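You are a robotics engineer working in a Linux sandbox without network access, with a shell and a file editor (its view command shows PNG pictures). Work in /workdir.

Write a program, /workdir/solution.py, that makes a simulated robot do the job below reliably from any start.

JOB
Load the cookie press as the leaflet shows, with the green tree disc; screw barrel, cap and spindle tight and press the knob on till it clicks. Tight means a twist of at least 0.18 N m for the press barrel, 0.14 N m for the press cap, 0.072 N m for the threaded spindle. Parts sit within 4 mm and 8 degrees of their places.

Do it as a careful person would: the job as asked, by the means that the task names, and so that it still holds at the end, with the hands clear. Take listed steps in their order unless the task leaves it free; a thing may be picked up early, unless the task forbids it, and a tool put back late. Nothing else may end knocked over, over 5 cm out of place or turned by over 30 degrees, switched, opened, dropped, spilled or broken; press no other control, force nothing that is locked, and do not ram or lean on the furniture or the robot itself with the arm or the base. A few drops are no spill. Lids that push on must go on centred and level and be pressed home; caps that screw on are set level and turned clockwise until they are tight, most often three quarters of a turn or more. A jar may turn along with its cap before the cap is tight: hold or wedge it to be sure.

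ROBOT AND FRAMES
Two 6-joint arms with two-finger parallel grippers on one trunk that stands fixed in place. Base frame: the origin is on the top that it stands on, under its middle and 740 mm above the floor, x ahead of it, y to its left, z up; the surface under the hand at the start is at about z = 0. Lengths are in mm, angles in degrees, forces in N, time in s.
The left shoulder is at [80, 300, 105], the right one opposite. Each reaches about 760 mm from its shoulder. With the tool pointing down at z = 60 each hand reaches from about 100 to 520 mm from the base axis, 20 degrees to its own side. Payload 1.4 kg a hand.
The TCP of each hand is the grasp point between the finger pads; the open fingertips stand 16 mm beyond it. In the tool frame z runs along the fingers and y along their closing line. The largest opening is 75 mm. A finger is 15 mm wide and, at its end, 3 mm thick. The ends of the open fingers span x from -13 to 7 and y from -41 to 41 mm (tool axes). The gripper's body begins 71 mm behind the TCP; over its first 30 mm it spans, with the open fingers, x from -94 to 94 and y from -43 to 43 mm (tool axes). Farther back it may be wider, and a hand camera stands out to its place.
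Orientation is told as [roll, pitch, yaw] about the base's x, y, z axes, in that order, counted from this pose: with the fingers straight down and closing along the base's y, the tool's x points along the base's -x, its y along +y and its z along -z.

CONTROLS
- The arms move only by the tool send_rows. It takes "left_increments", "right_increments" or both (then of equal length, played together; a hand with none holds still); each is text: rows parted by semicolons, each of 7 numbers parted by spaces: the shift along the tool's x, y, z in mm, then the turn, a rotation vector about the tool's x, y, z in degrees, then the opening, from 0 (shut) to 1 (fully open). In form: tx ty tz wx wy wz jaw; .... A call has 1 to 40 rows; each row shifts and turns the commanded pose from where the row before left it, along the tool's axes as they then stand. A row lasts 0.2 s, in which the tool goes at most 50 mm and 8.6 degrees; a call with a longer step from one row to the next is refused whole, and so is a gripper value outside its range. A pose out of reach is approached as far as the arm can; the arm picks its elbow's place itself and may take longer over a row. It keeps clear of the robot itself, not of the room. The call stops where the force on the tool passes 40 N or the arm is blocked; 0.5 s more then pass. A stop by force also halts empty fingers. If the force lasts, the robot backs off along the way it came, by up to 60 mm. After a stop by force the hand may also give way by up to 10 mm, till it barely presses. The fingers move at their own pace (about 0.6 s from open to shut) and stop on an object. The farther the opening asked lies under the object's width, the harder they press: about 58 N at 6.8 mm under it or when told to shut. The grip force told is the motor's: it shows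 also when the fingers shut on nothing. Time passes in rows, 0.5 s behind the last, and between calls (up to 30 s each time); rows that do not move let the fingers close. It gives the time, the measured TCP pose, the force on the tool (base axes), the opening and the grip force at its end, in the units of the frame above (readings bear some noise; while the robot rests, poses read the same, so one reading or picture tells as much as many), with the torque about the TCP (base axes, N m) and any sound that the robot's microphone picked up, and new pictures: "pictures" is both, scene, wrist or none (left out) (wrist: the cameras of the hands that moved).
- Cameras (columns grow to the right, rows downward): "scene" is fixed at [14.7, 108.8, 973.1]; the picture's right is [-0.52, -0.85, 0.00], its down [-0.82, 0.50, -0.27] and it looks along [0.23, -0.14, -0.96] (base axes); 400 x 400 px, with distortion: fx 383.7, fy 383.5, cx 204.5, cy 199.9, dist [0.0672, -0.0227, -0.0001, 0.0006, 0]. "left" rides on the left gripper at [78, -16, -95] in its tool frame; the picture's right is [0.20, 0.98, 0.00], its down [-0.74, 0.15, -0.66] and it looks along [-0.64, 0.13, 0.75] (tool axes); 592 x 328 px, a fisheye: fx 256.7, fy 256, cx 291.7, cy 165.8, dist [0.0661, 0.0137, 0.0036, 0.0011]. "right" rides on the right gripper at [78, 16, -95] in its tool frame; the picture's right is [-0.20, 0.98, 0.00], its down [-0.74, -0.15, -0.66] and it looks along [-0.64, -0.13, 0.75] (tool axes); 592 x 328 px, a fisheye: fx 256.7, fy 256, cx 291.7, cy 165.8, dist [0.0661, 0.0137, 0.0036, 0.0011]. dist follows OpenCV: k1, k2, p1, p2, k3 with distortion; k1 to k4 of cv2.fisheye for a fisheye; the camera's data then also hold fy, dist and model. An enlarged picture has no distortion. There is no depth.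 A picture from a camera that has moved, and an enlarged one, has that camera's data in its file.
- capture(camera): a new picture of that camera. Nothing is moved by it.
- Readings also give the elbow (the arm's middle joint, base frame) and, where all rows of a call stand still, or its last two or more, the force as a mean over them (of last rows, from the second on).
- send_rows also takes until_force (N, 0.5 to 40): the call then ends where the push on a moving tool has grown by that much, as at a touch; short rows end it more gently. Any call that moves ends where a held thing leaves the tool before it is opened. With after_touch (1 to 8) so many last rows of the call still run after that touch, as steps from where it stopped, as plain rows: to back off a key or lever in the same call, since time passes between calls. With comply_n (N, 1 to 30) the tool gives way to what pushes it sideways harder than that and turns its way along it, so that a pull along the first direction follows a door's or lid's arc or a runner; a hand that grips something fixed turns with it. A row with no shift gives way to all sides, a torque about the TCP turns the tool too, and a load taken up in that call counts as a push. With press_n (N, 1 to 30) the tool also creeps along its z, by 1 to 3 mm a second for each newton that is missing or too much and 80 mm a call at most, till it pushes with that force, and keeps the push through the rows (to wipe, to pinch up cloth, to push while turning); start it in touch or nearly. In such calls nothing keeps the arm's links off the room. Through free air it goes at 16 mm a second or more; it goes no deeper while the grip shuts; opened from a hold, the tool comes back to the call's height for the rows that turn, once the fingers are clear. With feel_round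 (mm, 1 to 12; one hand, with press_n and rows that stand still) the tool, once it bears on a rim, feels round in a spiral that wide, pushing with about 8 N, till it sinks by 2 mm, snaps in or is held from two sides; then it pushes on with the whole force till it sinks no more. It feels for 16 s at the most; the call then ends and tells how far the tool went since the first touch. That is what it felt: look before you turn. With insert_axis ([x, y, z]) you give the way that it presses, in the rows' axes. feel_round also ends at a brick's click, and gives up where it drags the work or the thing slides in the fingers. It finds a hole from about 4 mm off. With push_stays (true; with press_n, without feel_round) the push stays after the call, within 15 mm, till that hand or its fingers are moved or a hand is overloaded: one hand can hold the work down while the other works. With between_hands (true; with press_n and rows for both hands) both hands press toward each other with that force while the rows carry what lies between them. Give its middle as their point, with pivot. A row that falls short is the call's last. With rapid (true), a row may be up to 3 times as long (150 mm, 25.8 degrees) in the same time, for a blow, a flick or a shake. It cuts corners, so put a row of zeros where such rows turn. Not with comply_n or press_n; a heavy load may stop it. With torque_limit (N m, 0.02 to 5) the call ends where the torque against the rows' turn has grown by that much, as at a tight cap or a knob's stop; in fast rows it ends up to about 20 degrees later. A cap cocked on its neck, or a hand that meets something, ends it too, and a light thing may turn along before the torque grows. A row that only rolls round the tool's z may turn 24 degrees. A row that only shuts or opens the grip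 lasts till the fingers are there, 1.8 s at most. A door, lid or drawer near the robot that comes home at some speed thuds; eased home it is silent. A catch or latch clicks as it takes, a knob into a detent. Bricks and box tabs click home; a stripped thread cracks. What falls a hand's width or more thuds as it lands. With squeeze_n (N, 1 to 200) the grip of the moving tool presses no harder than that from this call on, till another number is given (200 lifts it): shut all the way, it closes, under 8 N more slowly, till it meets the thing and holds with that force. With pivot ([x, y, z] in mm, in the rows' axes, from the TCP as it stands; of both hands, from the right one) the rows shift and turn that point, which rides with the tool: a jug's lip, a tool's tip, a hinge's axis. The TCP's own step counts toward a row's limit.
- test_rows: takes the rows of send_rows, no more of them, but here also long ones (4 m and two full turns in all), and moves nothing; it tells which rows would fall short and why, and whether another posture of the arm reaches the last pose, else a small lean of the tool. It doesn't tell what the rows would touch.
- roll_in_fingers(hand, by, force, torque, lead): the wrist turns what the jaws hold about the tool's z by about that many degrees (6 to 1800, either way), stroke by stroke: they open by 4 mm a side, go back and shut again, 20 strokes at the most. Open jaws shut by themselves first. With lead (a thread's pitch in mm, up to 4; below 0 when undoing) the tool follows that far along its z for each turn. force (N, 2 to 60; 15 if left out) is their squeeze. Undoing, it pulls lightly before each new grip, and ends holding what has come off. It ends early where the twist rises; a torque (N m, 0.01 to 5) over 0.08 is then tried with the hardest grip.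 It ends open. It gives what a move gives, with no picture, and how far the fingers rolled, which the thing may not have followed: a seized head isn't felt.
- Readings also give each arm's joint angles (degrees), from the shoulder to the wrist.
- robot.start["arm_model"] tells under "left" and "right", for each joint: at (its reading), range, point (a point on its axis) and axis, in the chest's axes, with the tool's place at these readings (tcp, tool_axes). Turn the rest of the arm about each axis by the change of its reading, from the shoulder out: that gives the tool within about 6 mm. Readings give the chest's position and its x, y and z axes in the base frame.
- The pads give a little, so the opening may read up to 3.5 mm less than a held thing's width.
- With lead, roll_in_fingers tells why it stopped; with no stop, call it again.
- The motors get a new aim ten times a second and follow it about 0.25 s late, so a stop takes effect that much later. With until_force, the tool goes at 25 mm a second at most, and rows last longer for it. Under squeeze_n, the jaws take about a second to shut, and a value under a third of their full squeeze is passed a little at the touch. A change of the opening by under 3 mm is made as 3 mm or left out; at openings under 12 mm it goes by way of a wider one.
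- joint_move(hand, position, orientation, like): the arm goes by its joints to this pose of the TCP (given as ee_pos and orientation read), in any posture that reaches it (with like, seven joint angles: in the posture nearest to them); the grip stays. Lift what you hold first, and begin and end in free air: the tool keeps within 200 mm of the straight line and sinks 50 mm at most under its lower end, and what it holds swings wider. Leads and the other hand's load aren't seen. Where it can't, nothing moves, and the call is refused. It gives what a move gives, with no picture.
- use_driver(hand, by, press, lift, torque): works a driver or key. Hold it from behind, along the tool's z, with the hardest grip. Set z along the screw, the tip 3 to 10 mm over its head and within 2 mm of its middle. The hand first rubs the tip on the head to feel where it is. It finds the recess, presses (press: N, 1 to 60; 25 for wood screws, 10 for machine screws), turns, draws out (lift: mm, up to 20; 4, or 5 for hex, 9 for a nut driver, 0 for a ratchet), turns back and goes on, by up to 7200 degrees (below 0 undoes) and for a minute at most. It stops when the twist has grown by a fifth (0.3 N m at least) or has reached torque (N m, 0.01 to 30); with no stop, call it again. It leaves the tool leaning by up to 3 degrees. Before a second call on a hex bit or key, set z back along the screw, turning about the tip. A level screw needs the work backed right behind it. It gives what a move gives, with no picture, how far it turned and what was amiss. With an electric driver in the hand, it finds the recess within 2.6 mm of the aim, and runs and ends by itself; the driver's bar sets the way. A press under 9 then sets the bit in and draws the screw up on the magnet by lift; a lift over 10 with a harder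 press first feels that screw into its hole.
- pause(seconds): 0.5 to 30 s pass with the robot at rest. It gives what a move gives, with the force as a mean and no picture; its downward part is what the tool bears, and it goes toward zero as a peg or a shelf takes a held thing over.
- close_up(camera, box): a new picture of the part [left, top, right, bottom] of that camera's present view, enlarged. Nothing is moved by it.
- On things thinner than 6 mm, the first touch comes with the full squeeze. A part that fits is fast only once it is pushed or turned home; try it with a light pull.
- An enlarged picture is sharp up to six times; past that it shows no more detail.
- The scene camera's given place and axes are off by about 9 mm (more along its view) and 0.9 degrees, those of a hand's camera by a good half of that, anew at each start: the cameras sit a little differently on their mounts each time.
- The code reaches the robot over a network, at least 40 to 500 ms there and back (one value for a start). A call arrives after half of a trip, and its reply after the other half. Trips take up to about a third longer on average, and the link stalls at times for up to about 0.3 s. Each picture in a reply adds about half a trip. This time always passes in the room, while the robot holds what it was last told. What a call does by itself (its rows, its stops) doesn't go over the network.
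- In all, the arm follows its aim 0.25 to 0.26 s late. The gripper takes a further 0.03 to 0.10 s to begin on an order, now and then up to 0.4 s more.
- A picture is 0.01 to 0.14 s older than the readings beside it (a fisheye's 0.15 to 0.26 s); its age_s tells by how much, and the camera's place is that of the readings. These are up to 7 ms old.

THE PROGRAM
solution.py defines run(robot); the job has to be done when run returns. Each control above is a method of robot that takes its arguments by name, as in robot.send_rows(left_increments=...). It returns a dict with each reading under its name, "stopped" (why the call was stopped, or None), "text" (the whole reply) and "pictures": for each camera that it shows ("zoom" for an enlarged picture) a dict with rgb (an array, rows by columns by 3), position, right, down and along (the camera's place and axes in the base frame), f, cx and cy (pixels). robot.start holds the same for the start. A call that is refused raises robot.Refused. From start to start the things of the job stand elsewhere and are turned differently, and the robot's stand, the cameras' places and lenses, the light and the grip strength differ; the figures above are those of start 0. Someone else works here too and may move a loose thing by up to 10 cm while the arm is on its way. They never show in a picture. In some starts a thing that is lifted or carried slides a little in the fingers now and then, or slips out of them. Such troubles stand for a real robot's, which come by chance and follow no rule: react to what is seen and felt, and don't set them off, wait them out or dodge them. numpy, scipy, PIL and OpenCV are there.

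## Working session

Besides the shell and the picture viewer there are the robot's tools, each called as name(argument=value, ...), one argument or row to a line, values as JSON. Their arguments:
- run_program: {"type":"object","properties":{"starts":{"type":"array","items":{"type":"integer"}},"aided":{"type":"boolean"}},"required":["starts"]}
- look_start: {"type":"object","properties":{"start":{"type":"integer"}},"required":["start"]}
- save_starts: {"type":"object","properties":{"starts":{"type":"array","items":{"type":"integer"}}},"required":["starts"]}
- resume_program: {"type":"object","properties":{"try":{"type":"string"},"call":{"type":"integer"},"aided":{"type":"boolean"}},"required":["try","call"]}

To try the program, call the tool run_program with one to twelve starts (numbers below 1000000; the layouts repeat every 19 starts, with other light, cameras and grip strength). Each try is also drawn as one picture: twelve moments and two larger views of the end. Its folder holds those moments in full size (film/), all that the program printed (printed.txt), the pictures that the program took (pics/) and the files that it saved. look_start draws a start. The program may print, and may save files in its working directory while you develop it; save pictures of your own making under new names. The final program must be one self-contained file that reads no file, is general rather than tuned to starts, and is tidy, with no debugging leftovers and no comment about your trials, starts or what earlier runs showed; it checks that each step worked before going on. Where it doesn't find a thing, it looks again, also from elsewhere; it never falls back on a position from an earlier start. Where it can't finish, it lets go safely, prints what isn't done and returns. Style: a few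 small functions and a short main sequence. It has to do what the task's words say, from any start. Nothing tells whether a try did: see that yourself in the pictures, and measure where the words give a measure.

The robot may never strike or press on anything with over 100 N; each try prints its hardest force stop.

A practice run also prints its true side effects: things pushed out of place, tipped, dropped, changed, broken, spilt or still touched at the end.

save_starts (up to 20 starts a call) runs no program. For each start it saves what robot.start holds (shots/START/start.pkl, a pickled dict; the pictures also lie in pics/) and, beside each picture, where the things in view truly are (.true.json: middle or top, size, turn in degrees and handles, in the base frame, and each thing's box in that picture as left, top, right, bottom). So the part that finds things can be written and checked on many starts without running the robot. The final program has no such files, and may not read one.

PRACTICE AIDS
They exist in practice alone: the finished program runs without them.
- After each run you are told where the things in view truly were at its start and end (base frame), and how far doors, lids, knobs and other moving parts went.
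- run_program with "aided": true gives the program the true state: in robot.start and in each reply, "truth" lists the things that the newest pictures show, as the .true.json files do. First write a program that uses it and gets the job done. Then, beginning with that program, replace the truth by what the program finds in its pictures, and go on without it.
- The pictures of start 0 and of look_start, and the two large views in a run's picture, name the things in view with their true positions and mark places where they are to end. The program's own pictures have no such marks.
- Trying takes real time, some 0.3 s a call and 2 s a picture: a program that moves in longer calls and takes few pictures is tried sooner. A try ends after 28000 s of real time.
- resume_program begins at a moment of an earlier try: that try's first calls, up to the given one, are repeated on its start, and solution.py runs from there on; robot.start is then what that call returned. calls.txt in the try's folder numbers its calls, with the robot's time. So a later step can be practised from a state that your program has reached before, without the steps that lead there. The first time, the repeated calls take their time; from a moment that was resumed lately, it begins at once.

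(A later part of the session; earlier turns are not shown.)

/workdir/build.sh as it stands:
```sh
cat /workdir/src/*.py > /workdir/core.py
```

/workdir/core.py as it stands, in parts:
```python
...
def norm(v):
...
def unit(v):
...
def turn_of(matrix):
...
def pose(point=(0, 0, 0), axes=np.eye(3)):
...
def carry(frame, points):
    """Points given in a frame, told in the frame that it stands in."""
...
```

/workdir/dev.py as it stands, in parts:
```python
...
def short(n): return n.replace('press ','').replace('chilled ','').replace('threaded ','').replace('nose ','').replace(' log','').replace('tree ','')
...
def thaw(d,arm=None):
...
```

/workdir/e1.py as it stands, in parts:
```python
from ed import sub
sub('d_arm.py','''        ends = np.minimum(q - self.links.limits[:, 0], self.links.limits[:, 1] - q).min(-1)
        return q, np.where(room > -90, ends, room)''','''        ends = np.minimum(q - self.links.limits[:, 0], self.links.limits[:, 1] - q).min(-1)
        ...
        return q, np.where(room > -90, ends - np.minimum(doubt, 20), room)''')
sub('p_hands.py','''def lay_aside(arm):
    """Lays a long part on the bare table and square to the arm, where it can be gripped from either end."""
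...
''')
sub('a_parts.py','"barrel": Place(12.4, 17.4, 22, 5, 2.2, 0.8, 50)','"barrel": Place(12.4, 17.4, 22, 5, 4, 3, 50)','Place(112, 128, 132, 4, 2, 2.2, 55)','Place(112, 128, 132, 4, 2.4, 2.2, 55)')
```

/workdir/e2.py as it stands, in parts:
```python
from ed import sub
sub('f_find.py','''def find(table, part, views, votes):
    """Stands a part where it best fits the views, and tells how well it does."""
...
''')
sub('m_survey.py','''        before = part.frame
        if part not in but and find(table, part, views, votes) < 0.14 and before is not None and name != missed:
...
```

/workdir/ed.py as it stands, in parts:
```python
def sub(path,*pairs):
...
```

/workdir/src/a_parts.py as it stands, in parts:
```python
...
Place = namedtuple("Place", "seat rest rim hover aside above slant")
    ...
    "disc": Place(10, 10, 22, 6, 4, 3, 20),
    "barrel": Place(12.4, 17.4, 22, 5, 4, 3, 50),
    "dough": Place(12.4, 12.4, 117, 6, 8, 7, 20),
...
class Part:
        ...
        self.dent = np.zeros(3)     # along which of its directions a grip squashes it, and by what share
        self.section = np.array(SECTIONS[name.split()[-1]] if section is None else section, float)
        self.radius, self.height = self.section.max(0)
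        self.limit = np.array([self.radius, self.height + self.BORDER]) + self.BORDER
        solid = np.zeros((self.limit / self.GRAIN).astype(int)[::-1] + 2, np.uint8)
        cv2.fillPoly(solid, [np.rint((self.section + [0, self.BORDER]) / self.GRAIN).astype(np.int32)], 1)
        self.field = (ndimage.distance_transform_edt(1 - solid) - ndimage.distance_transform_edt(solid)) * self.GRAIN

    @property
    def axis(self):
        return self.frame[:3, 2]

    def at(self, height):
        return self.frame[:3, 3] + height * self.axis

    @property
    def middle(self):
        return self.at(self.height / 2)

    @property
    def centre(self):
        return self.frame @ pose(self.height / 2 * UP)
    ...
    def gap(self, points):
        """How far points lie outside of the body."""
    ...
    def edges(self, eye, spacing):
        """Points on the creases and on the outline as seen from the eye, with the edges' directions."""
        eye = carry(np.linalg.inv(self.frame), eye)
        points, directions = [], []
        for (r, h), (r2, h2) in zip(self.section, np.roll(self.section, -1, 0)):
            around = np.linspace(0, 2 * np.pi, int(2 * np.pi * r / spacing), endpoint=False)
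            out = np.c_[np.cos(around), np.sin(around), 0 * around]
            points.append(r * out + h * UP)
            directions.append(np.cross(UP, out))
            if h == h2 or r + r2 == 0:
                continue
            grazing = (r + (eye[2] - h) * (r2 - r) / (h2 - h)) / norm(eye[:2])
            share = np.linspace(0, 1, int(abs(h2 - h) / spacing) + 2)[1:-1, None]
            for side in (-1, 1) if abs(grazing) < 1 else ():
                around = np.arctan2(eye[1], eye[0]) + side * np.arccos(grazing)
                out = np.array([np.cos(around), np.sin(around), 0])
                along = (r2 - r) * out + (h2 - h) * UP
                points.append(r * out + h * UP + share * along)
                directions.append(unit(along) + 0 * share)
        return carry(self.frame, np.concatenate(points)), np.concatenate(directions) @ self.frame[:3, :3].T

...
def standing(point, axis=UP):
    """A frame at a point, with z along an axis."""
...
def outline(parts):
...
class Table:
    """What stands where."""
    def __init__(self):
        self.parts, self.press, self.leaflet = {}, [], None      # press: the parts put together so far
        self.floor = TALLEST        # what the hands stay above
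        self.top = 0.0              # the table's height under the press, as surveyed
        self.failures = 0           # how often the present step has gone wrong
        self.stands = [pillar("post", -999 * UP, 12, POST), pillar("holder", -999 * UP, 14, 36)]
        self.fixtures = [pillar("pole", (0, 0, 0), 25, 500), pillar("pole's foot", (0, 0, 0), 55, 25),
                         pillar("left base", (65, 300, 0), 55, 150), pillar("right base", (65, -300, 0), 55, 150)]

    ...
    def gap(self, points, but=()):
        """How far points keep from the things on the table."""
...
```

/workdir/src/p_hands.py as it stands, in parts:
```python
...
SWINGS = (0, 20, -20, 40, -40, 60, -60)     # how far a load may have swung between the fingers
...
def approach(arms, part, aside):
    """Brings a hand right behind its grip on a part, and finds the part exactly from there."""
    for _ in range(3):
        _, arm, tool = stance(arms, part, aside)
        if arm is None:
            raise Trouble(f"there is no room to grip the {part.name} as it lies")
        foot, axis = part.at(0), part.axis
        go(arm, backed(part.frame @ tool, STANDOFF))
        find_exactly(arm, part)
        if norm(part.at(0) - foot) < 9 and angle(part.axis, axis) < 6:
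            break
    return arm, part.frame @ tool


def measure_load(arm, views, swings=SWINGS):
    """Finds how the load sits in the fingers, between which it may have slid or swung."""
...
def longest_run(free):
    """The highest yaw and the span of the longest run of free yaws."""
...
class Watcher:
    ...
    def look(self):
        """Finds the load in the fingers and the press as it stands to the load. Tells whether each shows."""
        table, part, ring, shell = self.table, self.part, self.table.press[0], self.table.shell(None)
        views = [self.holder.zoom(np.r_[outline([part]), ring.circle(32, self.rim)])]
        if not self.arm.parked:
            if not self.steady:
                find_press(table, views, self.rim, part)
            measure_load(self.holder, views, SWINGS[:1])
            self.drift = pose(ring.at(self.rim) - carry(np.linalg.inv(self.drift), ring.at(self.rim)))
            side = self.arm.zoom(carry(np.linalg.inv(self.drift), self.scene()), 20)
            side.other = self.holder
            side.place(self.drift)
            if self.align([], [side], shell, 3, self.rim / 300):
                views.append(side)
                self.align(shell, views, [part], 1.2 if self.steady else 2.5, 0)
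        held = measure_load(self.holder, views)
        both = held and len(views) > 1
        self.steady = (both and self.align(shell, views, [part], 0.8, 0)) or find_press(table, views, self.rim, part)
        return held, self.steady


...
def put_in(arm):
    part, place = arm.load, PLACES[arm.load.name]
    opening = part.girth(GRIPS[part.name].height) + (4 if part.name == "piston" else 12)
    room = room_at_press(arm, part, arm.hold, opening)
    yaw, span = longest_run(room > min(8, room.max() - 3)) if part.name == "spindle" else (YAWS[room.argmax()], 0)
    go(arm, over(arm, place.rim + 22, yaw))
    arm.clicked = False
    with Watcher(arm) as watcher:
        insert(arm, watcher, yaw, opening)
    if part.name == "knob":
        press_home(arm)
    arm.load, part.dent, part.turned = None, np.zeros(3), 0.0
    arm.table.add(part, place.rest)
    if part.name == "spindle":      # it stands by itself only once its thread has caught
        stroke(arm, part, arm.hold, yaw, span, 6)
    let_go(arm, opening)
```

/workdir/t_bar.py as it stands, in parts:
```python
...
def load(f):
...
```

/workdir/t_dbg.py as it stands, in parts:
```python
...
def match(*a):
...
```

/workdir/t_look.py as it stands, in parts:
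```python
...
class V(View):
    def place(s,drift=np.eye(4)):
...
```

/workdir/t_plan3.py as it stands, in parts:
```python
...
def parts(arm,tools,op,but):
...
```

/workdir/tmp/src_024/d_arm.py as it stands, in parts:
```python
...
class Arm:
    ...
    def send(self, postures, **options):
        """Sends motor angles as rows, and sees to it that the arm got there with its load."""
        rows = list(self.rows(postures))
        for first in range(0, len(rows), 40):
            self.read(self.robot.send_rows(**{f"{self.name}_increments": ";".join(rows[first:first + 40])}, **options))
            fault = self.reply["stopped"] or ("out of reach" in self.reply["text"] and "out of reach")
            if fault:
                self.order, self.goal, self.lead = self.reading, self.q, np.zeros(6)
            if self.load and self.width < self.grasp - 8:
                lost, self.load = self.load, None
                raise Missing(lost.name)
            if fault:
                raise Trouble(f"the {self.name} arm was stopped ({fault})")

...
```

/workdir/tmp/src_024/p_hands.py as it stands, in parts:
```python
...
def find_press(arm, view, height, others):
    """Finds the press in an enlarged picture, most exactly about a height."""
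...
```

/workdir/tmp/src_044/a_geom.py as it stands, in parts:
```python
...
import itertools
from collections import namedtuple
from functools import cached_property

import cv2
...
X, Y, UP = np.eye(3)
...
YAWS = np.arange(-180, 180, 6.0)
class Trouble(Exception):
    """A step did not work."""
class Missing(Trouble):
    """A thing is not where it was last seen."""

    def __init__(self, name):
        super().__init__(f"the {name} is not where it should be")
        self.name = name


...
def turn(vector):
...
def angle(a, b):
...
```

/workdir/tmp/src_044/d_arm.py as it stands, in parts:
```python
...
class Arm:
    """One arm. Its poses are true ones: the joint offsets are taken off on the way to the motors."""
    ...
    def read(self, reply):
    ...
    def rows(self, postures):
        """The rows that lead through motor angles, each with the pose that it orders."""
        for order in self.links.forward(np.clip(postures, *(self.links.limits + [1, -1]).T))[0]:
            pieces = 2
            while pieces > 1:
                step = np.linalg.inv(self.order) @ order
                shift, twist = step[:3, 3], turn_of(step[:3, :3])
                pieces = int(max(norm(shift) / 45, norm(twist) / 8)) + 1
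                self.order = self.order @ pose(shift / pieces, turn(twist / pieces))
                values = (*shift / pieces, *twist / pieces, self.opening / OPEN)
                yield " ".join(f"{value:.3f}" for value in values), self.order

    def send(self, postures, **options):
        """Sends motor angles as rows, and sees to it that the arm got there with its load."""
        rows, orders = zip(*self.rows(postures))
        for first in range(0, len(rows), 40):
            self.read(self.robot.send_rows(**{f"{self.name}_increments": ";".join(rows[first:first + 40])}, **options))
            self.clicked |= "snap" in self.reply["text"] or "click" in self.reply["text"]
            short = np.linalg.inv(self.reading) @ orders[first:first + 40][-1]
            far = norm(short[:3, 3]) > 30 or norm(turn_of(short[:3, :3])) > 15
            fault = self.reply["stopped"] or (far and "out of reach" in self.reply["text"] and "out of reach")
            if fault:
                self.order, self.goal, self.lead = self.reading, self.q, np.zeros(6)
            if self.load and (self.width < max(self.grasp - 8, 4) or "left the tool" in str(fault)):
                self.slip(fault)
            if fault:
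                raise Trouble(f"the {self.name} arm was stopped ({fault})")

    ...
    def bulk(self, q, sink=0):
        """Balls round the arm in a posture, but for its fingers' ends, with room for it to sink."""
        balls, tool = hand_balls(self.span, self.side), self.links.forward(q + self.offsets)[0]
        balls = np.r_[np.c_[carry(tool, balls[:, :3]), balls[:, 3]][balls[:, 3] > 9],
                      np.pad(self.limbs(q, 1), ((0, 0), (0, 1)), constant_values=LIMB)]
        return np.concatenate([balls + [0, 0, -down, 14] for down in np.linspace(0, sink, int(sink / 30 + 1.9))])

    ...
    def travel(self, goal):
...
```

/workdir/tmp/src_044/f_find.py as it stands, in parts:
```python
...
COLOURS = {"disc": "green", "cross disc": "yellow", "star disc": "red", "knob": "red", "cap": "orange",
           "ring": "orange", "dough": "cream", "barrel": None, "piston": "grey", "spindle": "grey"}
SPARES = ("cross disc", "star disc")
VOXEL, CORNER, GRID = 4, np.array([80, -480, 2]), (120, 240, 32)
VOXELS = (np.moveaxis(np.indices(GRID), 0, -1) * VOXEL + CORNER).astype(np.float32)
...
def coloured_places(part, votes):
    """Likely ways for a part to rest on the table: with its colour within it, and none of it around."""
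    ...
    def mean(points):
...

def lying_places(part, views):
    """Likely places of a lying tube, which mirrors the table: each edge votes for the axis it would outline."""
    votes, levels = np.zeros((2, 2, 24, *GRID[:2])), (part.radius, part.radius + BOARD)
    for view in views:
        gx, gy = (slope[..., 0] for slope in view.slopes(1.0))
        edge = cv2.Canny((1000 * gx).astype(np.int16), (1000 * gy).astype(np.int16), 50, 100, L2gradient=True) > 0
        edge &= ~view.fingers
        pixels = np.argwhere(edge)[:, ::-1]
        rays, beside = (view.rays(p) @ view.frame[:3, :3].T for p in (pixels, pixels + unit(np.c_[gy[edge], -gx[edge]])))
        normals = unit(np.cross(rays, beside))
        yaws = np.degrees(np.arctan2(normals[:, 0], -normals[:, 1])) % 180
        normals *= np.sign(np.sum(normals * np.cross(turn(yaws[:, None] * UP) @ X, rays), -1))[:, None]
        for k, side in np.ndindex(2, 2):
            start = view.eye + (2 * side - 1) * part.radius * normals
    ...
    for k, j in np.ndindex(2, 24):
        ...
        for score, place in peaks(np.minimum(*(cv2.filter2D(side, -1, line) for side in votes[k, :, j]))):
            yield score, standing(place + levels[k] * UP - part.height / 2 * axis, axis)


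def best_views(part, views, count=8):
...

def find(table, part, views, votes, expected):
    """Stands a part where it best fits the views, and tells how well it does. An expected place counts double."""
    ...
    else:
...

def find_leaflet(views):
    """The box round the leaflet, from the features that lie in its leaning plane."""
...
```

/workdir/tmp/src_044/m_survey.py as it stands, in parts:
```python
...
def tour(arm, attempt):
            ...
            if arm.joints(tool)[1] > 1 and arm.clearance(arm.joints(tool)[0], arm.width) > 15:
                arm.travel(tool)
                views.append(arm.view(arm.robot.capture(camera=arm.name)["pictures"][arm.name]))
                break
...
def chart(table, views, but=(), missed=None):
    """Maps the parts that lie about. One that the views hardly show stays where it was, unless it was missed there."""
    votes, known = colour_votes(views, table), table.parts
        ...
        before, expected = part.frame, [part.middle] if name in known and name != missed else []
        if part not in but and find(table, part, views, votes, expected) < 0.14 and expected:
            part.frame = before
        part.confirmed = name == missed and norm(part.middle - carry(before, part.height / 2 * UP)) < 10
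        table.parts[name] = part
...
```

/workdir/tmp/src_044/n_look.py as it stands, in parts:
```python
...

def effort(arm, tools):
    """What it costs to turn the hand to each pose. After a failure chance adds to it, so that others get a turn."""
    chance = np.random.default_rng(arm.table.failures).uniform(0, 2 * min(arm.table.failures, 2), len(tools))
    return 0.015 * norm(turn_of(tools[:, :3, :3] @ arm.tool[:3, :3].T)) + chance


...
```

View /workdir/tmp/m.png

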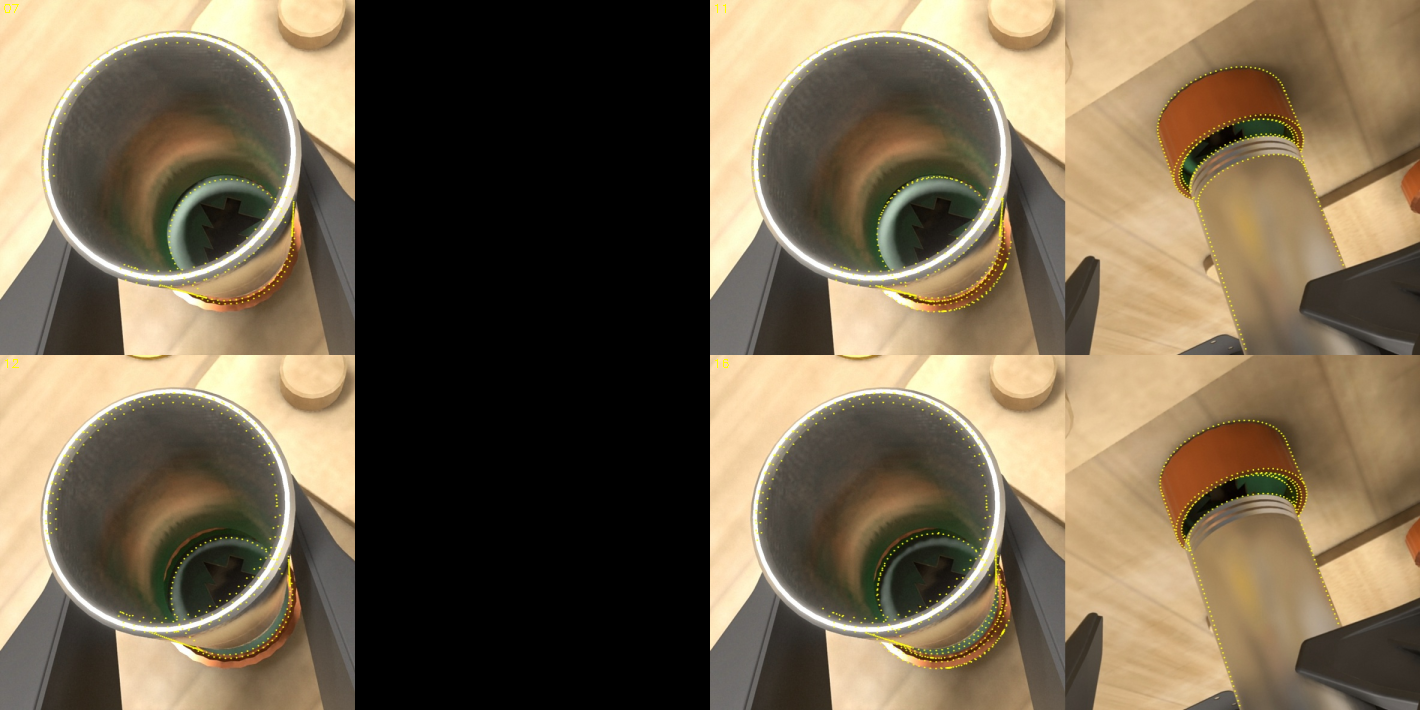

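```bash
cd /workdir; python - <<'E'
from ed import sub
sub('a_parts.py','''        points, directions = [], []
        for (r, h), (r2, h2) in zip(self.section, np.roll(self.section, -1, 0)):
            around = np.linspace(0, 2 * np.pi, int(2 * np.pi * r / spacing), endpoint=False)
''','''        points, directions, ends = [], [], np.roll(self.section, -1, 0)
        sides = unit(ends - self.section)
        for (r, h), (r2, h2), sharp in zip(self.section, ends, norm(sides - np.roll(sides, 1, 0)) > 0.2):
            around = np.linspace(0, 2 * np.pi, int(2 * np.pi * r / spacing) * sharp, endpoint=False)
''')
E
sh build.sh; export OMP_NUM_THREADS=1; time python t_look.py new barrel '044_*' 2>&1 | tail;  python t_show.py barrel new;  python t_dbg.py 044_start76 barrel 0 6 8; cd tmp;  python ../mont.py m.png 2 0.6 dbg/06.jpg dbg/08.jpg dbg/09.jpg dbg/11.jpg
```

```text
barrel 60 fail 0 lat mean 1.66 p90 2.46 max 5.96 scatter 0.60 z -0.65 sd 0.78 scatter 0.31 worst 70f116:1.8 68f113:1.6 70f128:1.2 70f104:1.2 69f075:0.9 75f117:0.9
bar 66 f106 new  1.2, 1.2,-1.4 |  1.0, 1.3,-1.6 |  1.2, 1.6,-1.4 |  1.0, 1.1,-1.3 |  1.6,-0.8,-2.2 |
bar 68 f106 new  2.1, 0.3,-0.7 |  3.5,-0.1,-0.9 |  1.1, 0.0,-1.2 |  1.1, 0.0,-1.0 |  1.7, 0.3,-1.5 |  1.2,-0.5,-0.3 |  2.4, 0.2,-2.8 |
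bar 69 f075 new  2.7,-0.3,-0.1 |  2.2,-1.1,-0.6 |  1.9,-1.5,-0.6 |  2.1,-0.4,-0.7 |  0.6,-0.5,-0.1 |
bar 70 f097 new -1.5, 1.6,-0.5 | -0.3, 2.7, 0.7 | -0.8, 1.9, 0.4 | -1.6, 3.7, 1.0 | -1.1, 2.2, 0.9 | -2.0, 1.1, 0.1 | -0.8, 1.4,-1.3 |
bar 71 f154 new  1.9, 0.2,-1.2 |  1.6, 0.5,-0.5 |  1.0, 0.9, 0.1 |  1.8, 0.2,-0.9 |  1.4, 0.5,-0.7 |  1.2, 0.8,-0.5 |  1.8, 0.8,-1.1 |  0.1, 0.7, 2.0 |
bar 75 f086 new  0.6, 0.5,-1.0 |  1.3, 0.5,-1.1 |  0.9,-0.4,-1.0 |  1.3,-0.4,-1.0 |  1.1, 0.2,-0.8 |  0.2,-0.3,-0.7 |  0.1, 0.7,-0.6 |  0.4, 0.7,-0.7 |
bar 75 f201 new  1.3, 1.1,-0.8 |  0.8, 0.7,-0.9 |  0.8, 0.3,-0.4 |  0.9, 1.4,-0.6 |  1.8, 0.6,-1.3 |
bar 76 f268 new -0.3, 0.1,-0.4 | -0.2, 1.1,-0.3 |  0.6, 0.4,-0.2 | -0.3, 0.9,-0.2 | -0.6, 0.2,-0.7 | -0.3, 0.4,-0.6 | -0.0, 0.6,-0.2 | -4.1, 4.4,-1.7 |
bar 79 f082 new  2.1, 1.1,-1.1 |  1.7, 0.6,-0.0 |  1.1, 0.6,-0.2 |  1.7, 0.4,-0.5 |  1.1, 0.3, 0.1 |  1.7, 0.7,-0.1 |  1.1, 1.4,-2.4 |
1 find_press ['ring'] 1 True [0.48, 0.49] [-0.8 -0.1 -0.3] 0.8
2 measure_load ['barrel'] 1 True [0.45, 0.46] [ 0.  -0.1  0.2] 0.2
3 align [] 1 True [0.4, 0.4] [ 0.4  0.3 -0.9] 0.0
4 align ['ring'] 2 True [0.43, 0.43] [-0. -0. -0.] 0.0
5 measure_load ['barrel'] 2 True [0.42, 0.41] [-0.2  0.   0. ] 0.5
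6 align ['ring'] 2 True [0.43, 0.42] [0.  0.  0.1] 0.0
7 measure_load ['barrel'] 1 True [0.45, 0.42] [ 1.2  2.3 -1.6] 1.7
8 align [] 1 True [0.28, 0.28] [-1.9  2.3  1.1] 0.0
9 align ['ring'] 2 True [0.25, 0.32] [ 1.5 -3.2 -0.9] 0.0
10 measure_load ['barrel'] 2 True [0.34, 0.37] [-1.9 -4.5  1.4] 1.6
11 align ['ring'] 2 True [0.39, 0.39] [0.1 0.2 0.1] 0.0
305044_start76 [ 0.8 -0.4 -0.4] [-0.1 -0.8 -0.7]
barrel 2 fail 0 lat mean 0.85 p90 0.90 max 0.91 scatter 0.35 z -0.52 sd 0.16 scatter 0.08 worst 76f305:0.5 76f308:0.0
real	2m9.656s
user	3m34.182s
sys	0m0.714s
```

View /workdir/tmp/m.png

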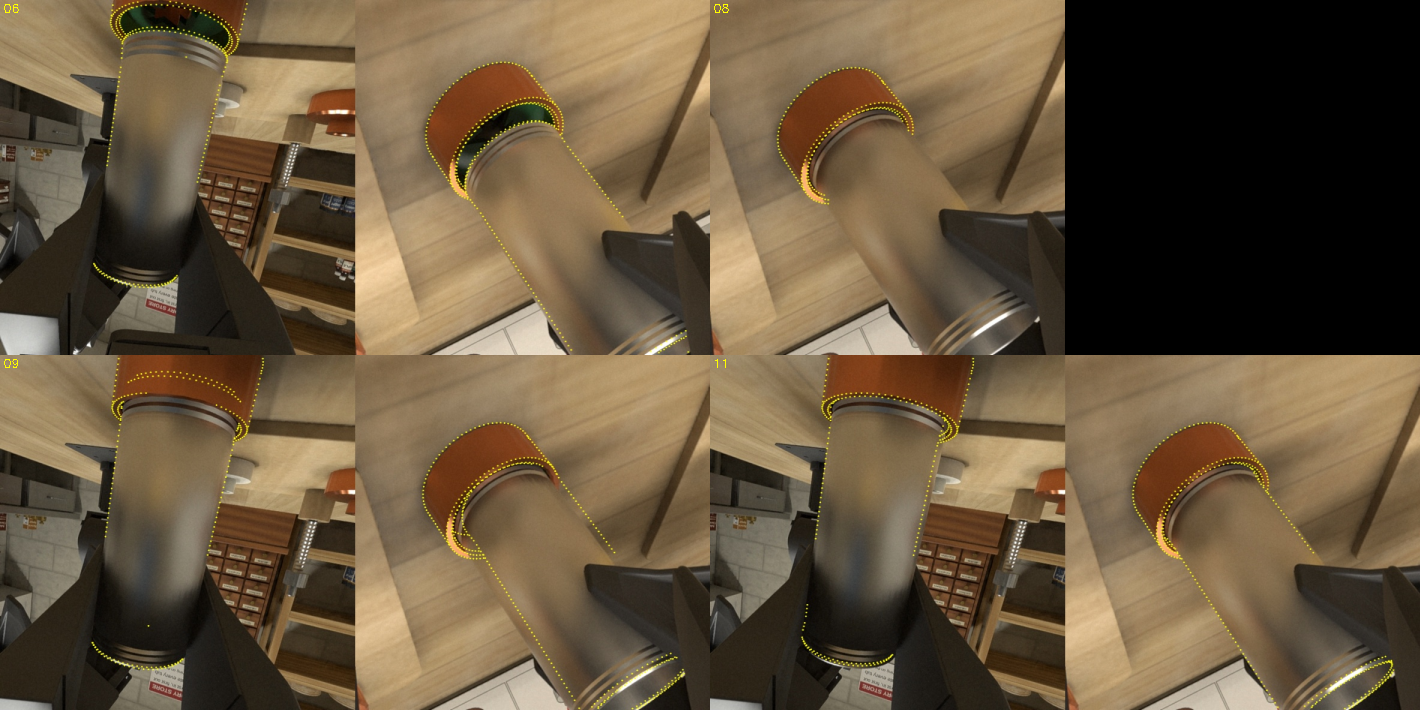

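```bash
cd /workdir; python - <<'E'
from ed import sub
sub('p_hands.py','''                find_press(table, views, self.rim, part)
            measure_load(self.holder, views, SWINGS[:1])
''','''                find_press(table, views, self.rim, part)
                measure_load(self.holder, views, SWINGS[:1])
''')
E
sh build.sh; export OMP_NUM_THREADS=1; (python t_look.py new all '044_*' > tmp/look2.txt 2>&1 &); sleep 5; sh lg.sh 044_start75 260 | grep -E "chart|piston" | cut -c1-420 | head; sh lg.sh 044_start75 900 | grep chart; sh lg.sh 044_start66 900 | grep -E "chart|!!|search|MOVED|find "
```

```text
<< find piston 0.19
<< chart disc [174. 105. 26.] t1 cross disc [180. 43. 26.] t2 star disc [170. 167. 25.] t1 knob [ 193. -296. 22.] t1 cap [ 299. -180. 23.] t1 ring [196. -74. 13.] t0 dough [305. 150. 49.] t1 barrel [299. 7. 31.] t83 piston [ 163. -235. 24.] t6 spindle [ 293. -
<< find piston 0.17
<< chart ring [196. -73. 17.] t0 disc [196. -73. 17.] t0 cross disc [180. 43. 26.] t1 star disc [170. 167. 25.] t1 knob [ 192. -296. 22.] t2 cap [ 299. -180. 23.] t2 dough [305. 150. 49.] t1 barrel [ 221. -135. 39.] t82 piston [ 162. -236. 14.] t176 spindle [ 
!! piston: there is no room to grip the piston as it lies
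!! piston: there is no room to grip the piston as it lies
<< chart disc [174. 105. 26.] t1 cross disc [180. 43. 26.] t2 star disc [170. 167. 25.] t1 knob [ 193. -296. 22.] t1 cap [ 299. -180. 23.] t1 ring [196. -74. 13.] t0 dough [305. 150. 49.] t1 barrel [299. 7. 31.] t83 piston [ 163. -235. 24.] t6 spindle [ 293. -292. 63.] t3
<< chart ring [196. -73. 17.] t0 disc [196. -73. 17.] t0 cross disc [180. 43. 26.] t1 star disc [170. 167. 25.] t1 knob [ 192. -296. 22.] t2 cap [ 299. -180. 23.] t2 dough [305. 150. 49.] t1 barrel [ 221. -135. 39.] t82 piston [ 162. -236. 14.] t176 spindle [ 293. -292. 63.] t2
<< find disc 0.19
<< find cross disc 0.16
<< find star disc 0.20
<< find knob 0.20
<< find cap 0.28
<< find ring 0.19
<< find dough 0.36
<< find barrel 0.24
<< find piston 0.25
<< find spindle 0.32
<< chart disc [169. 212. 27.] t2 cross disc [173. 151. 27.] t2 star disc [166. 274. 26.] t1 knob [ 157. -155. 23.] t2 cap [323. -43. 19.] t12 ring [190. 22. 14.] t0 dough [286. 232. 48.] t1 barrel [259. 155. 34.] t90 piston [ 289. -132. 21.] t1 spindle [ 292. -191. 62.] t2
** MOVED barrel 87 [305.0, 52.0, 68.0] [305.0, 52.0, 35.0] 90
!! The barrel is tight: it took 0.26 N m.
** MOVED cap 319 [322.0, -54.0, 18.0] [322.0, -54.0, 67.0] 11
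!! The cap is tight: it took 0.20 N m.
!! spindle: the spindle is not where it should be
!! spindle: the spindle is not where it should be
!! spindle: the spindle is not where it should be
>> search 478 spindle
<< find cross disc 0.12
<< find star disc 0.18
<< find knob 0.17
<< find spindle 0.10
<< chart ring [160. -25. 15.] t0 disc [160. -25. 15.] t0 barrel [160. -25. 69.] t0 dough [160. -25. 56.] t0 piston [160. -25. 107.] t0 cap [160. -25. 123.] t0 cross disc [173. 151. 27.] t2 star disc [165. 273. 27.] t2 knob [166. 273. 25.] t6 spindle [ 96. -215. 61.] t8
!! spindle: the spindle is not where it should be
>> search 517 spindle
<< find cross disc 0.16
<< find star disc 0.22
<< find knob 0.19
<< find spindle 0.10
<< chart ring [160. -25. 15.] t0 disc [160. -25. 15.] t0 barrel [160. -25. 69.] t0 dough [160. -25. 56.] t0 piston [160. -25. 107.] t0 cap [160. -25. 123.] t0 cross disc [173. 151. 28.] t3 star disc [166. 273. 26.] t5 knob [ 157. -168. 19.] t5 spindle [ 91. -211. 65.] t5
!! spindle: the spindle is not where it should be
```

```bash
cd /workdir; python - <<'E'
from ed import sub
sub('f_find.py','"barrel": None,','"barrel": "grey",',
'''def lying_places(part, views):
    """Likely places of a lying tube, which mirrors the table: each edge votes for the axis it would outline."""
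''','''def lying_places(part, views, shares):
    """Likely places of a lying tube, which mirrors the table: each edge votes for the axis it would outline.

    The share of its colour along that axis weighs the votes.
    """
''',
'''            yield score, standing(place + levels[k] * UP - part.height / 2 * axis, axis)
''','''            part.frame = standing(place + levels[k] * UP - part.height / 2 * axis, axis)
            share = ndimage.map_coordinates(shares, ((part.spine - CORNER) / VOXEL).T, order=0).mean()
            yield score * (0.05 + share), part.frame
''')
s=open('src/f_find.py').read()
i=s.index('def find(table'); j=s.index('def find_leaflet')
s=s[:i]+'''def likely_places(table, part, views, votes, but):
    """Scores and frames of the places where a part may be, and how far off these may be."""
    votes = votes[COLOURS[part.name]].copy()
    points = VOXELS[votes > 0.05]
    off_fixtures = np.min([fixture.gap(points) for fixture in table.fixtures[:4]], 0)
    votes[votes > 0.05] *= (table.gap(points, but) > 2) & (off_fixtures > 25)
    if part.name in SPARES:
        votes *= norm(VOXELS - table.stands[0].middle) < 120
    if part.name == "barrel":
        return lying_places(part, views, votes), (2.5, 2.5, 10)
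    if part in table.press:
        return ((score, pose([*at[:2, 3], table.top])) for score, at in coloured_places(part, votes)), (5, 5, 0.5)
    return coloured_places(part, votes), (5, 5, 3)


def find(table, part, views, votes, expected):
    """Stands a part where it best fits the views, and tells how well it does. An expected place counts double."""
    but = table.stands + table.press * (part in table.press)
    places, shift = likely_places(table, part, views, votes, but)
    places = [(score * (1 + sum(norm(carry(frame, part.height / 2 * UP) - spot) < 15 for spot in expected)), frame)
              for score, frame in places]
    tried, options = [], [(0, -1, part.frame)]
    for score, part.frame in sorted(places, key=lambda place: -place[0]):
        if len(tried) == 10 or (max(option[0] for option in options) > 0.14 and score < 0.6 * options[1][1]):
            break
        if table.gap(part.spine, but).min() > 6 and not any(
                norm(middle - part.middle) < 25 and abs(axis @ part.axis) > 0.8 for middle, axis in tried):
            tried.append((part.middle, part.axis))
            near = best_views(part, views)
            fit([part], near, shift, (3, 3, 0), part.centre, rounds=(1, 0.5))
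            fit([part], near, np.minimum(shift, 2), (8, 8, 0), part.centre, rounds=(1, 0.5, 0.25))
            options.append((match([part], near, [], 6) * (table.gap(part.spine, but).min() > 3), score, part.frame))
    merit, _, part.frame = max(options, key=lambda option: option[0] * option[1])
    return merit


'''+s[j:]
open('src/f_find.py','w').write(s)
sub('a_parts.py','''    @property
    def centre(self):''','''    @property
    def spine(self):
        return self.at(self.height * np.linspace(0.1, 0.9, 9)[:, None])

    @property
    def centre(self):''')
sub('m_survey.py','''    """Maps the parts that lie about. One that the views hardly show stays where it was, unless it was missed there."""''',
'''    """Maps the parts that lie about. One that hardly shows or hardly moved stays as it was, unless it was missed."""''',
'''        if part not in but and find(table, part, views, votes, expected) < 0.14 and expected:
            part.frame = before
''','''        if part not in but:
            faint = find(table, part, views, votes, expected) < 0.14
            if expected and (faint or norm(part.middle - expected[0]) < 15):
                part.frame = before
''')
sub('d_arm.py','''        rows, orders = zip(*self.rows(postures))
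''','''        rows = list(self.rows(postures))
''','''            short = np.linalg.inv(self.reading) @ orders[first:first + 40][-1]
            far = norm(short[:3, 3]) > 30 or norm(turn_of(short[:3, :3])) > 15
            fault = self.reply["stopped"] or (far and "out of reach" in self.reply["text"] and "out of reach")
''','''            fault = self.reply["stopped"] or ("out of reach" if "out of reach" in self.reply["text"] else None)
''','''        """The rows that lead through motor angles, each with the pose that it orders."""''','''        """The rows that lead through motor angles."""''',
'''for value in values), self.order''','''for value in values)''',
'''        return np.concatenate([balls + [0, 0, -down, 14] for down''','''        margin = 18 + 10 * min(self.table.failures, 3)
        return np.concatenate([balls + [0, 0, -down, margin] for down''')
E
grep -n "bulk" src/*.py; cat tmp/look2.txt
```

```text
src/d_arm.py:148:    def bulk(self, q, sink=0):
src/m_survey.py:18:            arm.shun = arm.other.bulk(arm.other.q)
src/m_survey.py:20:        arm.parked, arm.shun = True, arm.other.bulk(arm.other.joints(station(arm.other, *PARKING))[0])
src/m_survey.py:65:        arm.other, arm.shun = other, other.bulk(other.q)
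src/p_hands.py:199:        self.arm.shun = self.holder.bulk(self.holder.q, astray(self.table, self.part, lowest(self.part))[1])
```

```bash
cd /workdir; python - <<'E'
from ed import sub
sub('d_arm.py','''        margin = 18 + 10 * min(self.table.failures, 3)
        return np.concatenate([balls + [0, 0, -down, margin] for down in np.linspace(0, sink, int(sink / 30 + 1.9))])''',
'''        downs = np.linspace(0, sink, int(sink / 30 + 1.9))
        return np.concatenate([balls + [0, 0, -down, self.table.berth] for down in downs])''',
'''            fault = self.reply["stopped"] or ("out of reach" if "out of reach" in self.reply["text"] else None)
''','''            self.table.berth += 10 * ("meet the other arm" in self.reply["text"])
            fault = self.reply["stopped"] or ("out of reach" if "out of reach" in self.reply["text"] else None)
''')
sub('a_parts.py','''        self.failures = 0           # how often the present step has gone wrong
''','''        self.failures = 0           # how often the present step has gone wrong
        self.berth = 18             # the room that the arms leave each other
''')
sub('m_survey.py','''                arm.travel(tool)
''','''                with suppress(Trouble):     # a picture from short of the lookout serves too
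                    arm.travel(tool)
''')
sub('a_geom.py','from collections import namedtuple\n','from collections import namedtuple\nfrom contextlib import suppress\n')
sub('n_look.py','''def effort(arm, tools):
    """What it costs to turn the hand to each pose. After a failure chance adds to it, so that others get a turn."""
    chance = np.random.default_rng(arm.table.failures).uniform(0, 2 * min(arm.table.failures, 2), len(tools))
    return 0.015 * norm(turn_of(tools[:, :3, :3] @ arm.tool[:3, :3].T)) + chance
''','''def chance(table, count):
    """What is added to the costs of options after a failure, so that others get a turn."""
    return np.random.default_rng(table.failures).uniform(0, 2 * min(table.failures, 2), count)


def effort(arm, tools):
    """What it costs to turn the hand to each pose."""
    return 0.015 * norm(turn_of(tools[:, :3, :3] @ arm.tool[:3, :3].T)) + chance(arm.table, len(tools))
''')
sub('p_hands.py','''    yaw, span = longest_run(room > min(8, room.max() - 3)) if part.name == "spindle" else (YAWS[room.argmax()], 0)
''','''    yaw, span = YAWS[np.argmax(room - chance(arm.table, len(room)))], 0
    if part.name == "spindle":
        yaw, span = longest_run(room > min(8, room.max() - 3))
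''',
'''            raise Trouble(f"there is no room to grip the {part.name} as it lies")
''','''            raise Missing(part.name, "leaves no room to grip it as it lies")
''')
sub('a_geom.py','''    """A thing is not where it was last seen."""

    def __init__(self, name):
        super().__init__(f"the {name} is not where it should be")''','''    """A thing has to be looked for anew."""

    def __init__(self, name, reason="is not where it should be"):
        super().__init__(f"the {name} {reason}")''')
sub('a_parts.py','"barrel": Place(12.4, 17.4, 22, 5, 4, 3, 50)','"barrel": Place(12.4, 17.4, 22, 5, 3, 1.8, 50)')
E
cat > t_chart.py <<'E'
"""re-run chart on saved surveys, compare with what the run had"""
from off import *
import multiprocessing as mp,copy
def one(f):
    vs,st,tb=pickle.load(open(f,'rb')); rb=types.SimpleNamespace(start=st); arms=[Arm(rb,'left',tb),Arm(rb,'right',tb)]
    views=[thaw(d,arms[d['name']=='right']) for d in vs]; old=tb.parts; t=Table(); t.leaflet=tb.leaflet; merits={}
    first=os.path.basename(f) in('survey36.pkl','survey34.pkl','survey35.pkl','survey37.pkl','survey38.pkl')
    if not first: return None
    f0=core.find
    def find(tb,p,*a): merits[p.name]=r=f0(tb,p,*a); return r
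    core.find=find; t0=time.process_time(); chart(t,views); core.find=f0
    return f[5:]+f' {time.process_time()-t0:.0f}s barrel {merits["barrel"]:.2f} spindle {merits["spindle"]:.2f} '+' '.join(f'{n} {np.round(old[n].middle)}t{angle(old[n].axis,UP):.0f}->{np.round(p.middle)}t{angle(p.axis,UP):.0f}' for n,p in t.parts.items() if norm(p.middle-old[n].middle)>6 or (p.axis@old[n].axis if n in('piston','cap','knob','spindle') else abs(p.axis@old[n].axis))<0.98)
fs=sorted(sum([glob.glob(f'runs/{r}/survey*.pkl') for r in sys.argv[1:]],[]))
for r in mp.Pool(2).imap(one,fs):
    if r: print(r,flush=True)
E
ls runs/*/survey*.pkl | wc -l; ls runs/*/survey[0-9]*.pkl | sed 's/.*survey//' | sort | uniq -c | sort -rn | head -5;  ls runs/*/survey36.pkl | cut -c6-17 | tr '\n' ' '; sleep 420; cat tmp/look2.txt
```

```text
218
     30 36.pkl
     15 37.pkl
      7 39.pkl
      7 38.pkl
      4 41.pkl
023_start11/ 023_start2/s 023_start9/s 024_start11/ 024_start2/s 024_start9/s 025_start0/s 025_start3/s 025_start5/s 025_start6/s 025_start7/s 027_start0/s 027_start3/s 027_start7/s 028_start27/ 028_start30/ 028_start31/ 028_start33/ 029_start40/ 029_start43/ 029_start44/ 029_start45/ 033_start51/ 033_start53/ 035_start69/ 035_start71/ 044_start69/ 044_start70/ 044_start71/ 044_start75/ 
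```

```bash
cd /workdir; while pgrep -f t_look.py >/dev/null; do sleep 5; done; cat tmp/look2.txt; python t_show.py dough,piston,knob,disc new | cut -c1-170
```

```text
disc 36 fail 0 lat mean 0.66 p90 1.15 max 1.35 scatter 0.35 z -0.23 sd 0.29 scatter 0.25 worst 75f049:0.8 69f046:0.8 79f050:0.6 66f049:0.6 71f049:0.5 66f056:0.5
barrel 60 fail 0 lat mean 1.41 p90 2.10 max 2.50 scatter 0.48 z -0.64 sd 0.67 scatter 0.28 worst 71f167:1.4 69f094:1.0 75f099:0.9 75f214:0.9 69f075:0.8 75f117:0.8
dough 52 fail 0 lat mean 1.43 p90 3.11 max 6.90 scatter 0.99 z -1.14 sd 0.80 scatter 0.44 worst 79f232:3.6 79f235:3.1 79f195:3.0 79f208:2.4 79f226:1.2 71f290:1.2
piston 34 fail 1 lat mean 0.68 p90 1.14 max 1.80 scatter 0.46 z -0.67 sd 0.42 scatter 0.27 worst 71f328:0.9 79f286:0.8 69f206:0.8 66f295:0.8 66f305:0.7 79f258:0.6
cap 45 fail 0 lat mean 0.84 p90 1.76 max 2.40 scatter 0.46 z -1.01 sd 0.60 scatter 0.37 worst 71f431:1.2 68f352:1.0 68f364:0.9 71f436:0.8 79f333:0.8 69f241:0.8
spindle 43 fail 0 lat mean 1.44 p90 2.44 max 3.39 scatter 0.45 z -0.13 sd 0.24 scatter 0.22 worst 71f532:1.2 68f443:1.1 76f596:0.7 71f557:0.7 69f361:0.7 70f429:0.7
knob 37 fail 0 lat mean 1.08 p90 1.82 max 3.24 scatter 0.54 z 0.05 sd 0.35 scatter 0.28 worst 76f870:1.5 76f882:1.4 69f586:0.8 76f876:0.8 70f673:0.7 71f781:0.6
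dis 66 f049 new  0.3, 0.7,-0.0 | -0.6, 0.4,-0.6 | -0.2, 0.7,-0.7 | -0.2, 0.8, 0.0 |
dis 68 f053 new  0.2, 0.4,-0.1 | -0.3, 0.2, 0.1 | -0.3, 0.3,-0.5 |  0.4, 0.1,-0.0 | -0.1, 0.2,-0.1 | -0.0, 0.2,-0.4 |
dis 69 f046 new  0.0, 1.3,-0.5 | -0.4, 0.3, 0.1 | -0.8, 0.8,-0.4 |
dis 70 f049 new  0.3, 0.4, 0.2 |  0.3, 0.6, 0.3 | -0.0, 0.5,-0.5 |  0.7, 0.2,-0.3 |  0.2, 0.9,-0.2 |
dis 71 f049 new -0.0, 1.0,-0.3 |  0.1, 0.5, 0.1 |  0.2, 0.7, 0.1 | -0.1, 0.6, 0.0 | -0.0, 0.5,-0.5 |
dis 75 f049 new  0.2, 0.9,-0.2 | -0.2, 0.1,-0.5 | -0.0, 0.1,-0.0 |
dis 76 f100 new  0.6, 0.2,-0.6 |  0.1, 0.8,-0.7 |  0.4, 0.3, 0.1 |  0.3, 0.4,-0.2 |  0.5, 0.8,-0.6 |  1.0, 0.6, 0.0 |  0.6, 1.2,-0.8 |
dis 79 f050 new  0.7, 1.0,-0.5 |  0.2, 0.4,-0.1 |  0.3, 0.5,-0.2 |
dou 66 f250 new -0.6, 1.2,-0.8 | -0.5, 0.5,-0.3 | -0.8, 1.5,-0.3 | -0.8, 0.6,-0.6 | -1.1, 0.4, 1.0 | -1.5,-0.6,-0.5 |
dou 68 f219 new -0.1, 0.7,-0.7 | -0.3, 0.3,-0.7 | -0.7, 0.4,-0.8 | -0.4, 0.3,-1.2 |  0.2, 0.1,-1.0 |  0.5,-0.5,-0.9 |
dou 69 f171 new  0.4, 0.8,-0.3 |  0.3, 1.2,-1.2 |  0.2, 0.3,-1.0 | -0.2, 0.9,-1.8 |  0.4,-1.0,-1.0 |
dou 70 f215 new  0.4, 1.1,-0.8 |  0.6, 0.4,-1.2 |  0.2, 0.6,-1.1 |  0.3, 0.5,-0.9 |  0.5,-0.0,-1.3 |  0.2, 0.6,-1.1 | -0.3,-1.1,-0.3 |
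dou 71 f268 new -0.6, 1.2,-0.7 |  0.0, 1.6,-1.2 |  0.0, 1.5,-0.9 | -0.1, 1.5,-0.8 | -0.2, 0.0,-1.3 | -0.9,-0.4,-1.0 |
dou 75 f304 new -0.2, 1.1,-0.4 | -0.7, 1.3,-1.5 | -0.2, 1.0,-1.1 | -0.0, 1.2,-1.4 |  0.3, 0.9,-1.8 |  0.3, 0.4,-1.2 |
dou 76 f391 new  0.3, 0.8,-0.3 |  0.5, 0.3,-1.3 |  0.2, 0.5,-0.8 | -0.1, 0.2,-1.1 | -0.1, 0.1,-1.3 |  0.7,-0.4,-1.3 |  0.2,-0.5,-1.0 |
dou 79 f195 new  1.5, 0.1,-1.6 |  2.1,-3.0,-2.7 |  1.1,-1.0,-2.8 |  2.0,-3.3,-2.5 |  2.0,-2.4,-3.3 |  2.7,-1.3,-1.2 |  6.5,-2.0,-3.3 |  5.7,-1.2,-2.9 |  6.8,-0.9, 0.3 |
kno 68 f673 new  0.3,-1.2, 0.2 |  0.8,-0.9, 0.6 |  1.0,-0.9, 0.6 |  0.0,-1.4, 0.8 |
kno 69 f586 new  0.5,-0.4, 0.3 | -0.0,-0.6,-0.1 | -0.2,-0.8, 0.1 | -0.5,-0.9, 0.2 | -0.4,-1.0, 0.1 |
kno 70 f648 new  0.6, 0.7,-0.3 |  0.4,-0.0,-0.2 |  0.8, 0.6,-0.1 |  0.0,-0.1,-0.1 | -0.2, 0.7, 0.6 | -0.1, 0.6,-0.3 |  0.0, 0.6,-0.2 |
kno 71 f774 new  0.5,-0.7,-0.2 |  0.7,-0.9,-0.4 | -0.0,-1.7, 0.2 |  0.3,-0.9,-0.2 | -0.1,-1.6,-0.3 | -0.3,-1.6,-0.3 |
kno 76 f863 new  2.1, 0.9,-0.3 |  2.3, 2.3,-0.7 |  1.2, 0.4, 0.1 |  0.6, 1.3,-0.3 |  2.1, 0.8, 0.2 |  1.9, 0.7,-0.1 |
kno 79 f643 new  0.1,-0.5,-0.0 |  0.5,-0.7,-0.0 | -0.0,-1.0,-0.0 | -0.5,-0.3, 0.4 |  0.1,-0.2, 0.6 | -0.1,-0.4, 0.7 |  0.4,-0.1, 0.7 | -0.5,-0.6,-0.2 | -0.5,-0.7,-0.1 |
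pis 66 f295 new  0.3,-1.1,-0.9 |  0.1,-0.7,-0.7 | -0.9,-0.5,-0.1 | -0.6,-0.1, 0.1 |
pis 68 f305 new -0.1, 0.1,-1.0 | -0.0,-0.1,-0.7 |  0.5, 0.1,-1.2 |  0.1, 0.6,-0.5 |  0.0, 0.4,-0.8 |
pis 69 f206 new  0.9,-1.2,-0.8 |  0.2,-0.8,-0.7 |  0.9,-0.9,-0.7 |  0.3,-0.1,-0.5 |  0.8,-0.2,-0.1 |
pis 70 f267 new  0.5,-0.4,-0.7 |  0.2,-0.9,-0.8 | -0.2,-0.2, 0.1 | -0.3,-0.3,-0.2 |
pis 71 f312 new -0.1, 0.2,-1.1 |  0.1,-0.2,-0.6 | -0.2, 0.3,-0.4 |  1.0,-0.5,-0.7 |  1.5,-0.9,-2.0 |
pis 76 f478 new -0.3,-0.6,-0.9 | -0.7,-0.4,-1.2 |  0.0,-0.1,-0.4 | -0.4, 0.8,-0.1 |
pis 79 f258 new -0.2,-0.4,-0.7 |  0.1,-0.1,-1.3 |  0.8,-0.6,-0.9 | -0.0,-0.7,-1.0 |  0.3,-0.6,-0.4 |  0.6, 0.3,-0.5 |  1.1,-0.2,-0.4!|
```

```bash
cd /workdir; sh build.sh; export OMP_NUM_THREADS=1; sed -i "s/first=os.path.basename(f) in.*/first=f==min(glob.glob(os.path.dirname(f)+'\/survey*.pkl'),key=lambda g:int(g.split('survey')[1][:-4]))/" t_chart.py; time timeout 570 python t_chart.py '044_*' '035_*' '033_*' '029_*'
```

```text
029_start34/survey37.pkl 45s barrel 0.32 spindle 0.20 
029_start35/survey37.pkl 56s barrel 0.34 spindle 0.19 
029_start36/survey38.pkl 49s barrel 0.32 spindle 0.21 
029_start37/survey39.pkl 50s barrel 0.31 spindle 0.17 
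029_start38/survey39.pkl 62s barrel 0.28 spindle 0.18 
029_start39/survey37.pkl 57s barrel 0.25 spindle 0.18 
029_start40/survey36.pkl 50s barrel 0.30 spindle 0.19 
029_start41/survey38.pkl 59s barrel 0.27 spindle 0.19 
029_start42/survey37.pkl 62s barrel 0.24 spindle 0.18 
029_start43/survey36.pkl 45s barrel 0.26 spindle 0.18 
029_start44/survey36.pkl 47s barrel 0.30 spindle 0.18 
029_start45/survey36.pkl 48s barrel 0.35 spindle 0.20 
033_start47/survey37.pkl 56s barrel 0.26 spindle 0.20 
033_start48/survey38.pkl 78s barrel 0.33 spindle 0.20 barrel [345. 188.  32.]t87->[351.  69.  36.]t90
033_start50/survey37.pkl 42s barrel 0.33 spindle 0.22 
033_start51/survey36.pkl 43s barrel 0.30 spindle 0.20 
033_start53/survey36.pkl 41s barrel 0.29 spindle 0.17 
033_start55/survey39.pkl 49s barrel 0.31 spindle 0.20 
real	9m30.030s
user	0m0.547s
sys	0m0.159s
```

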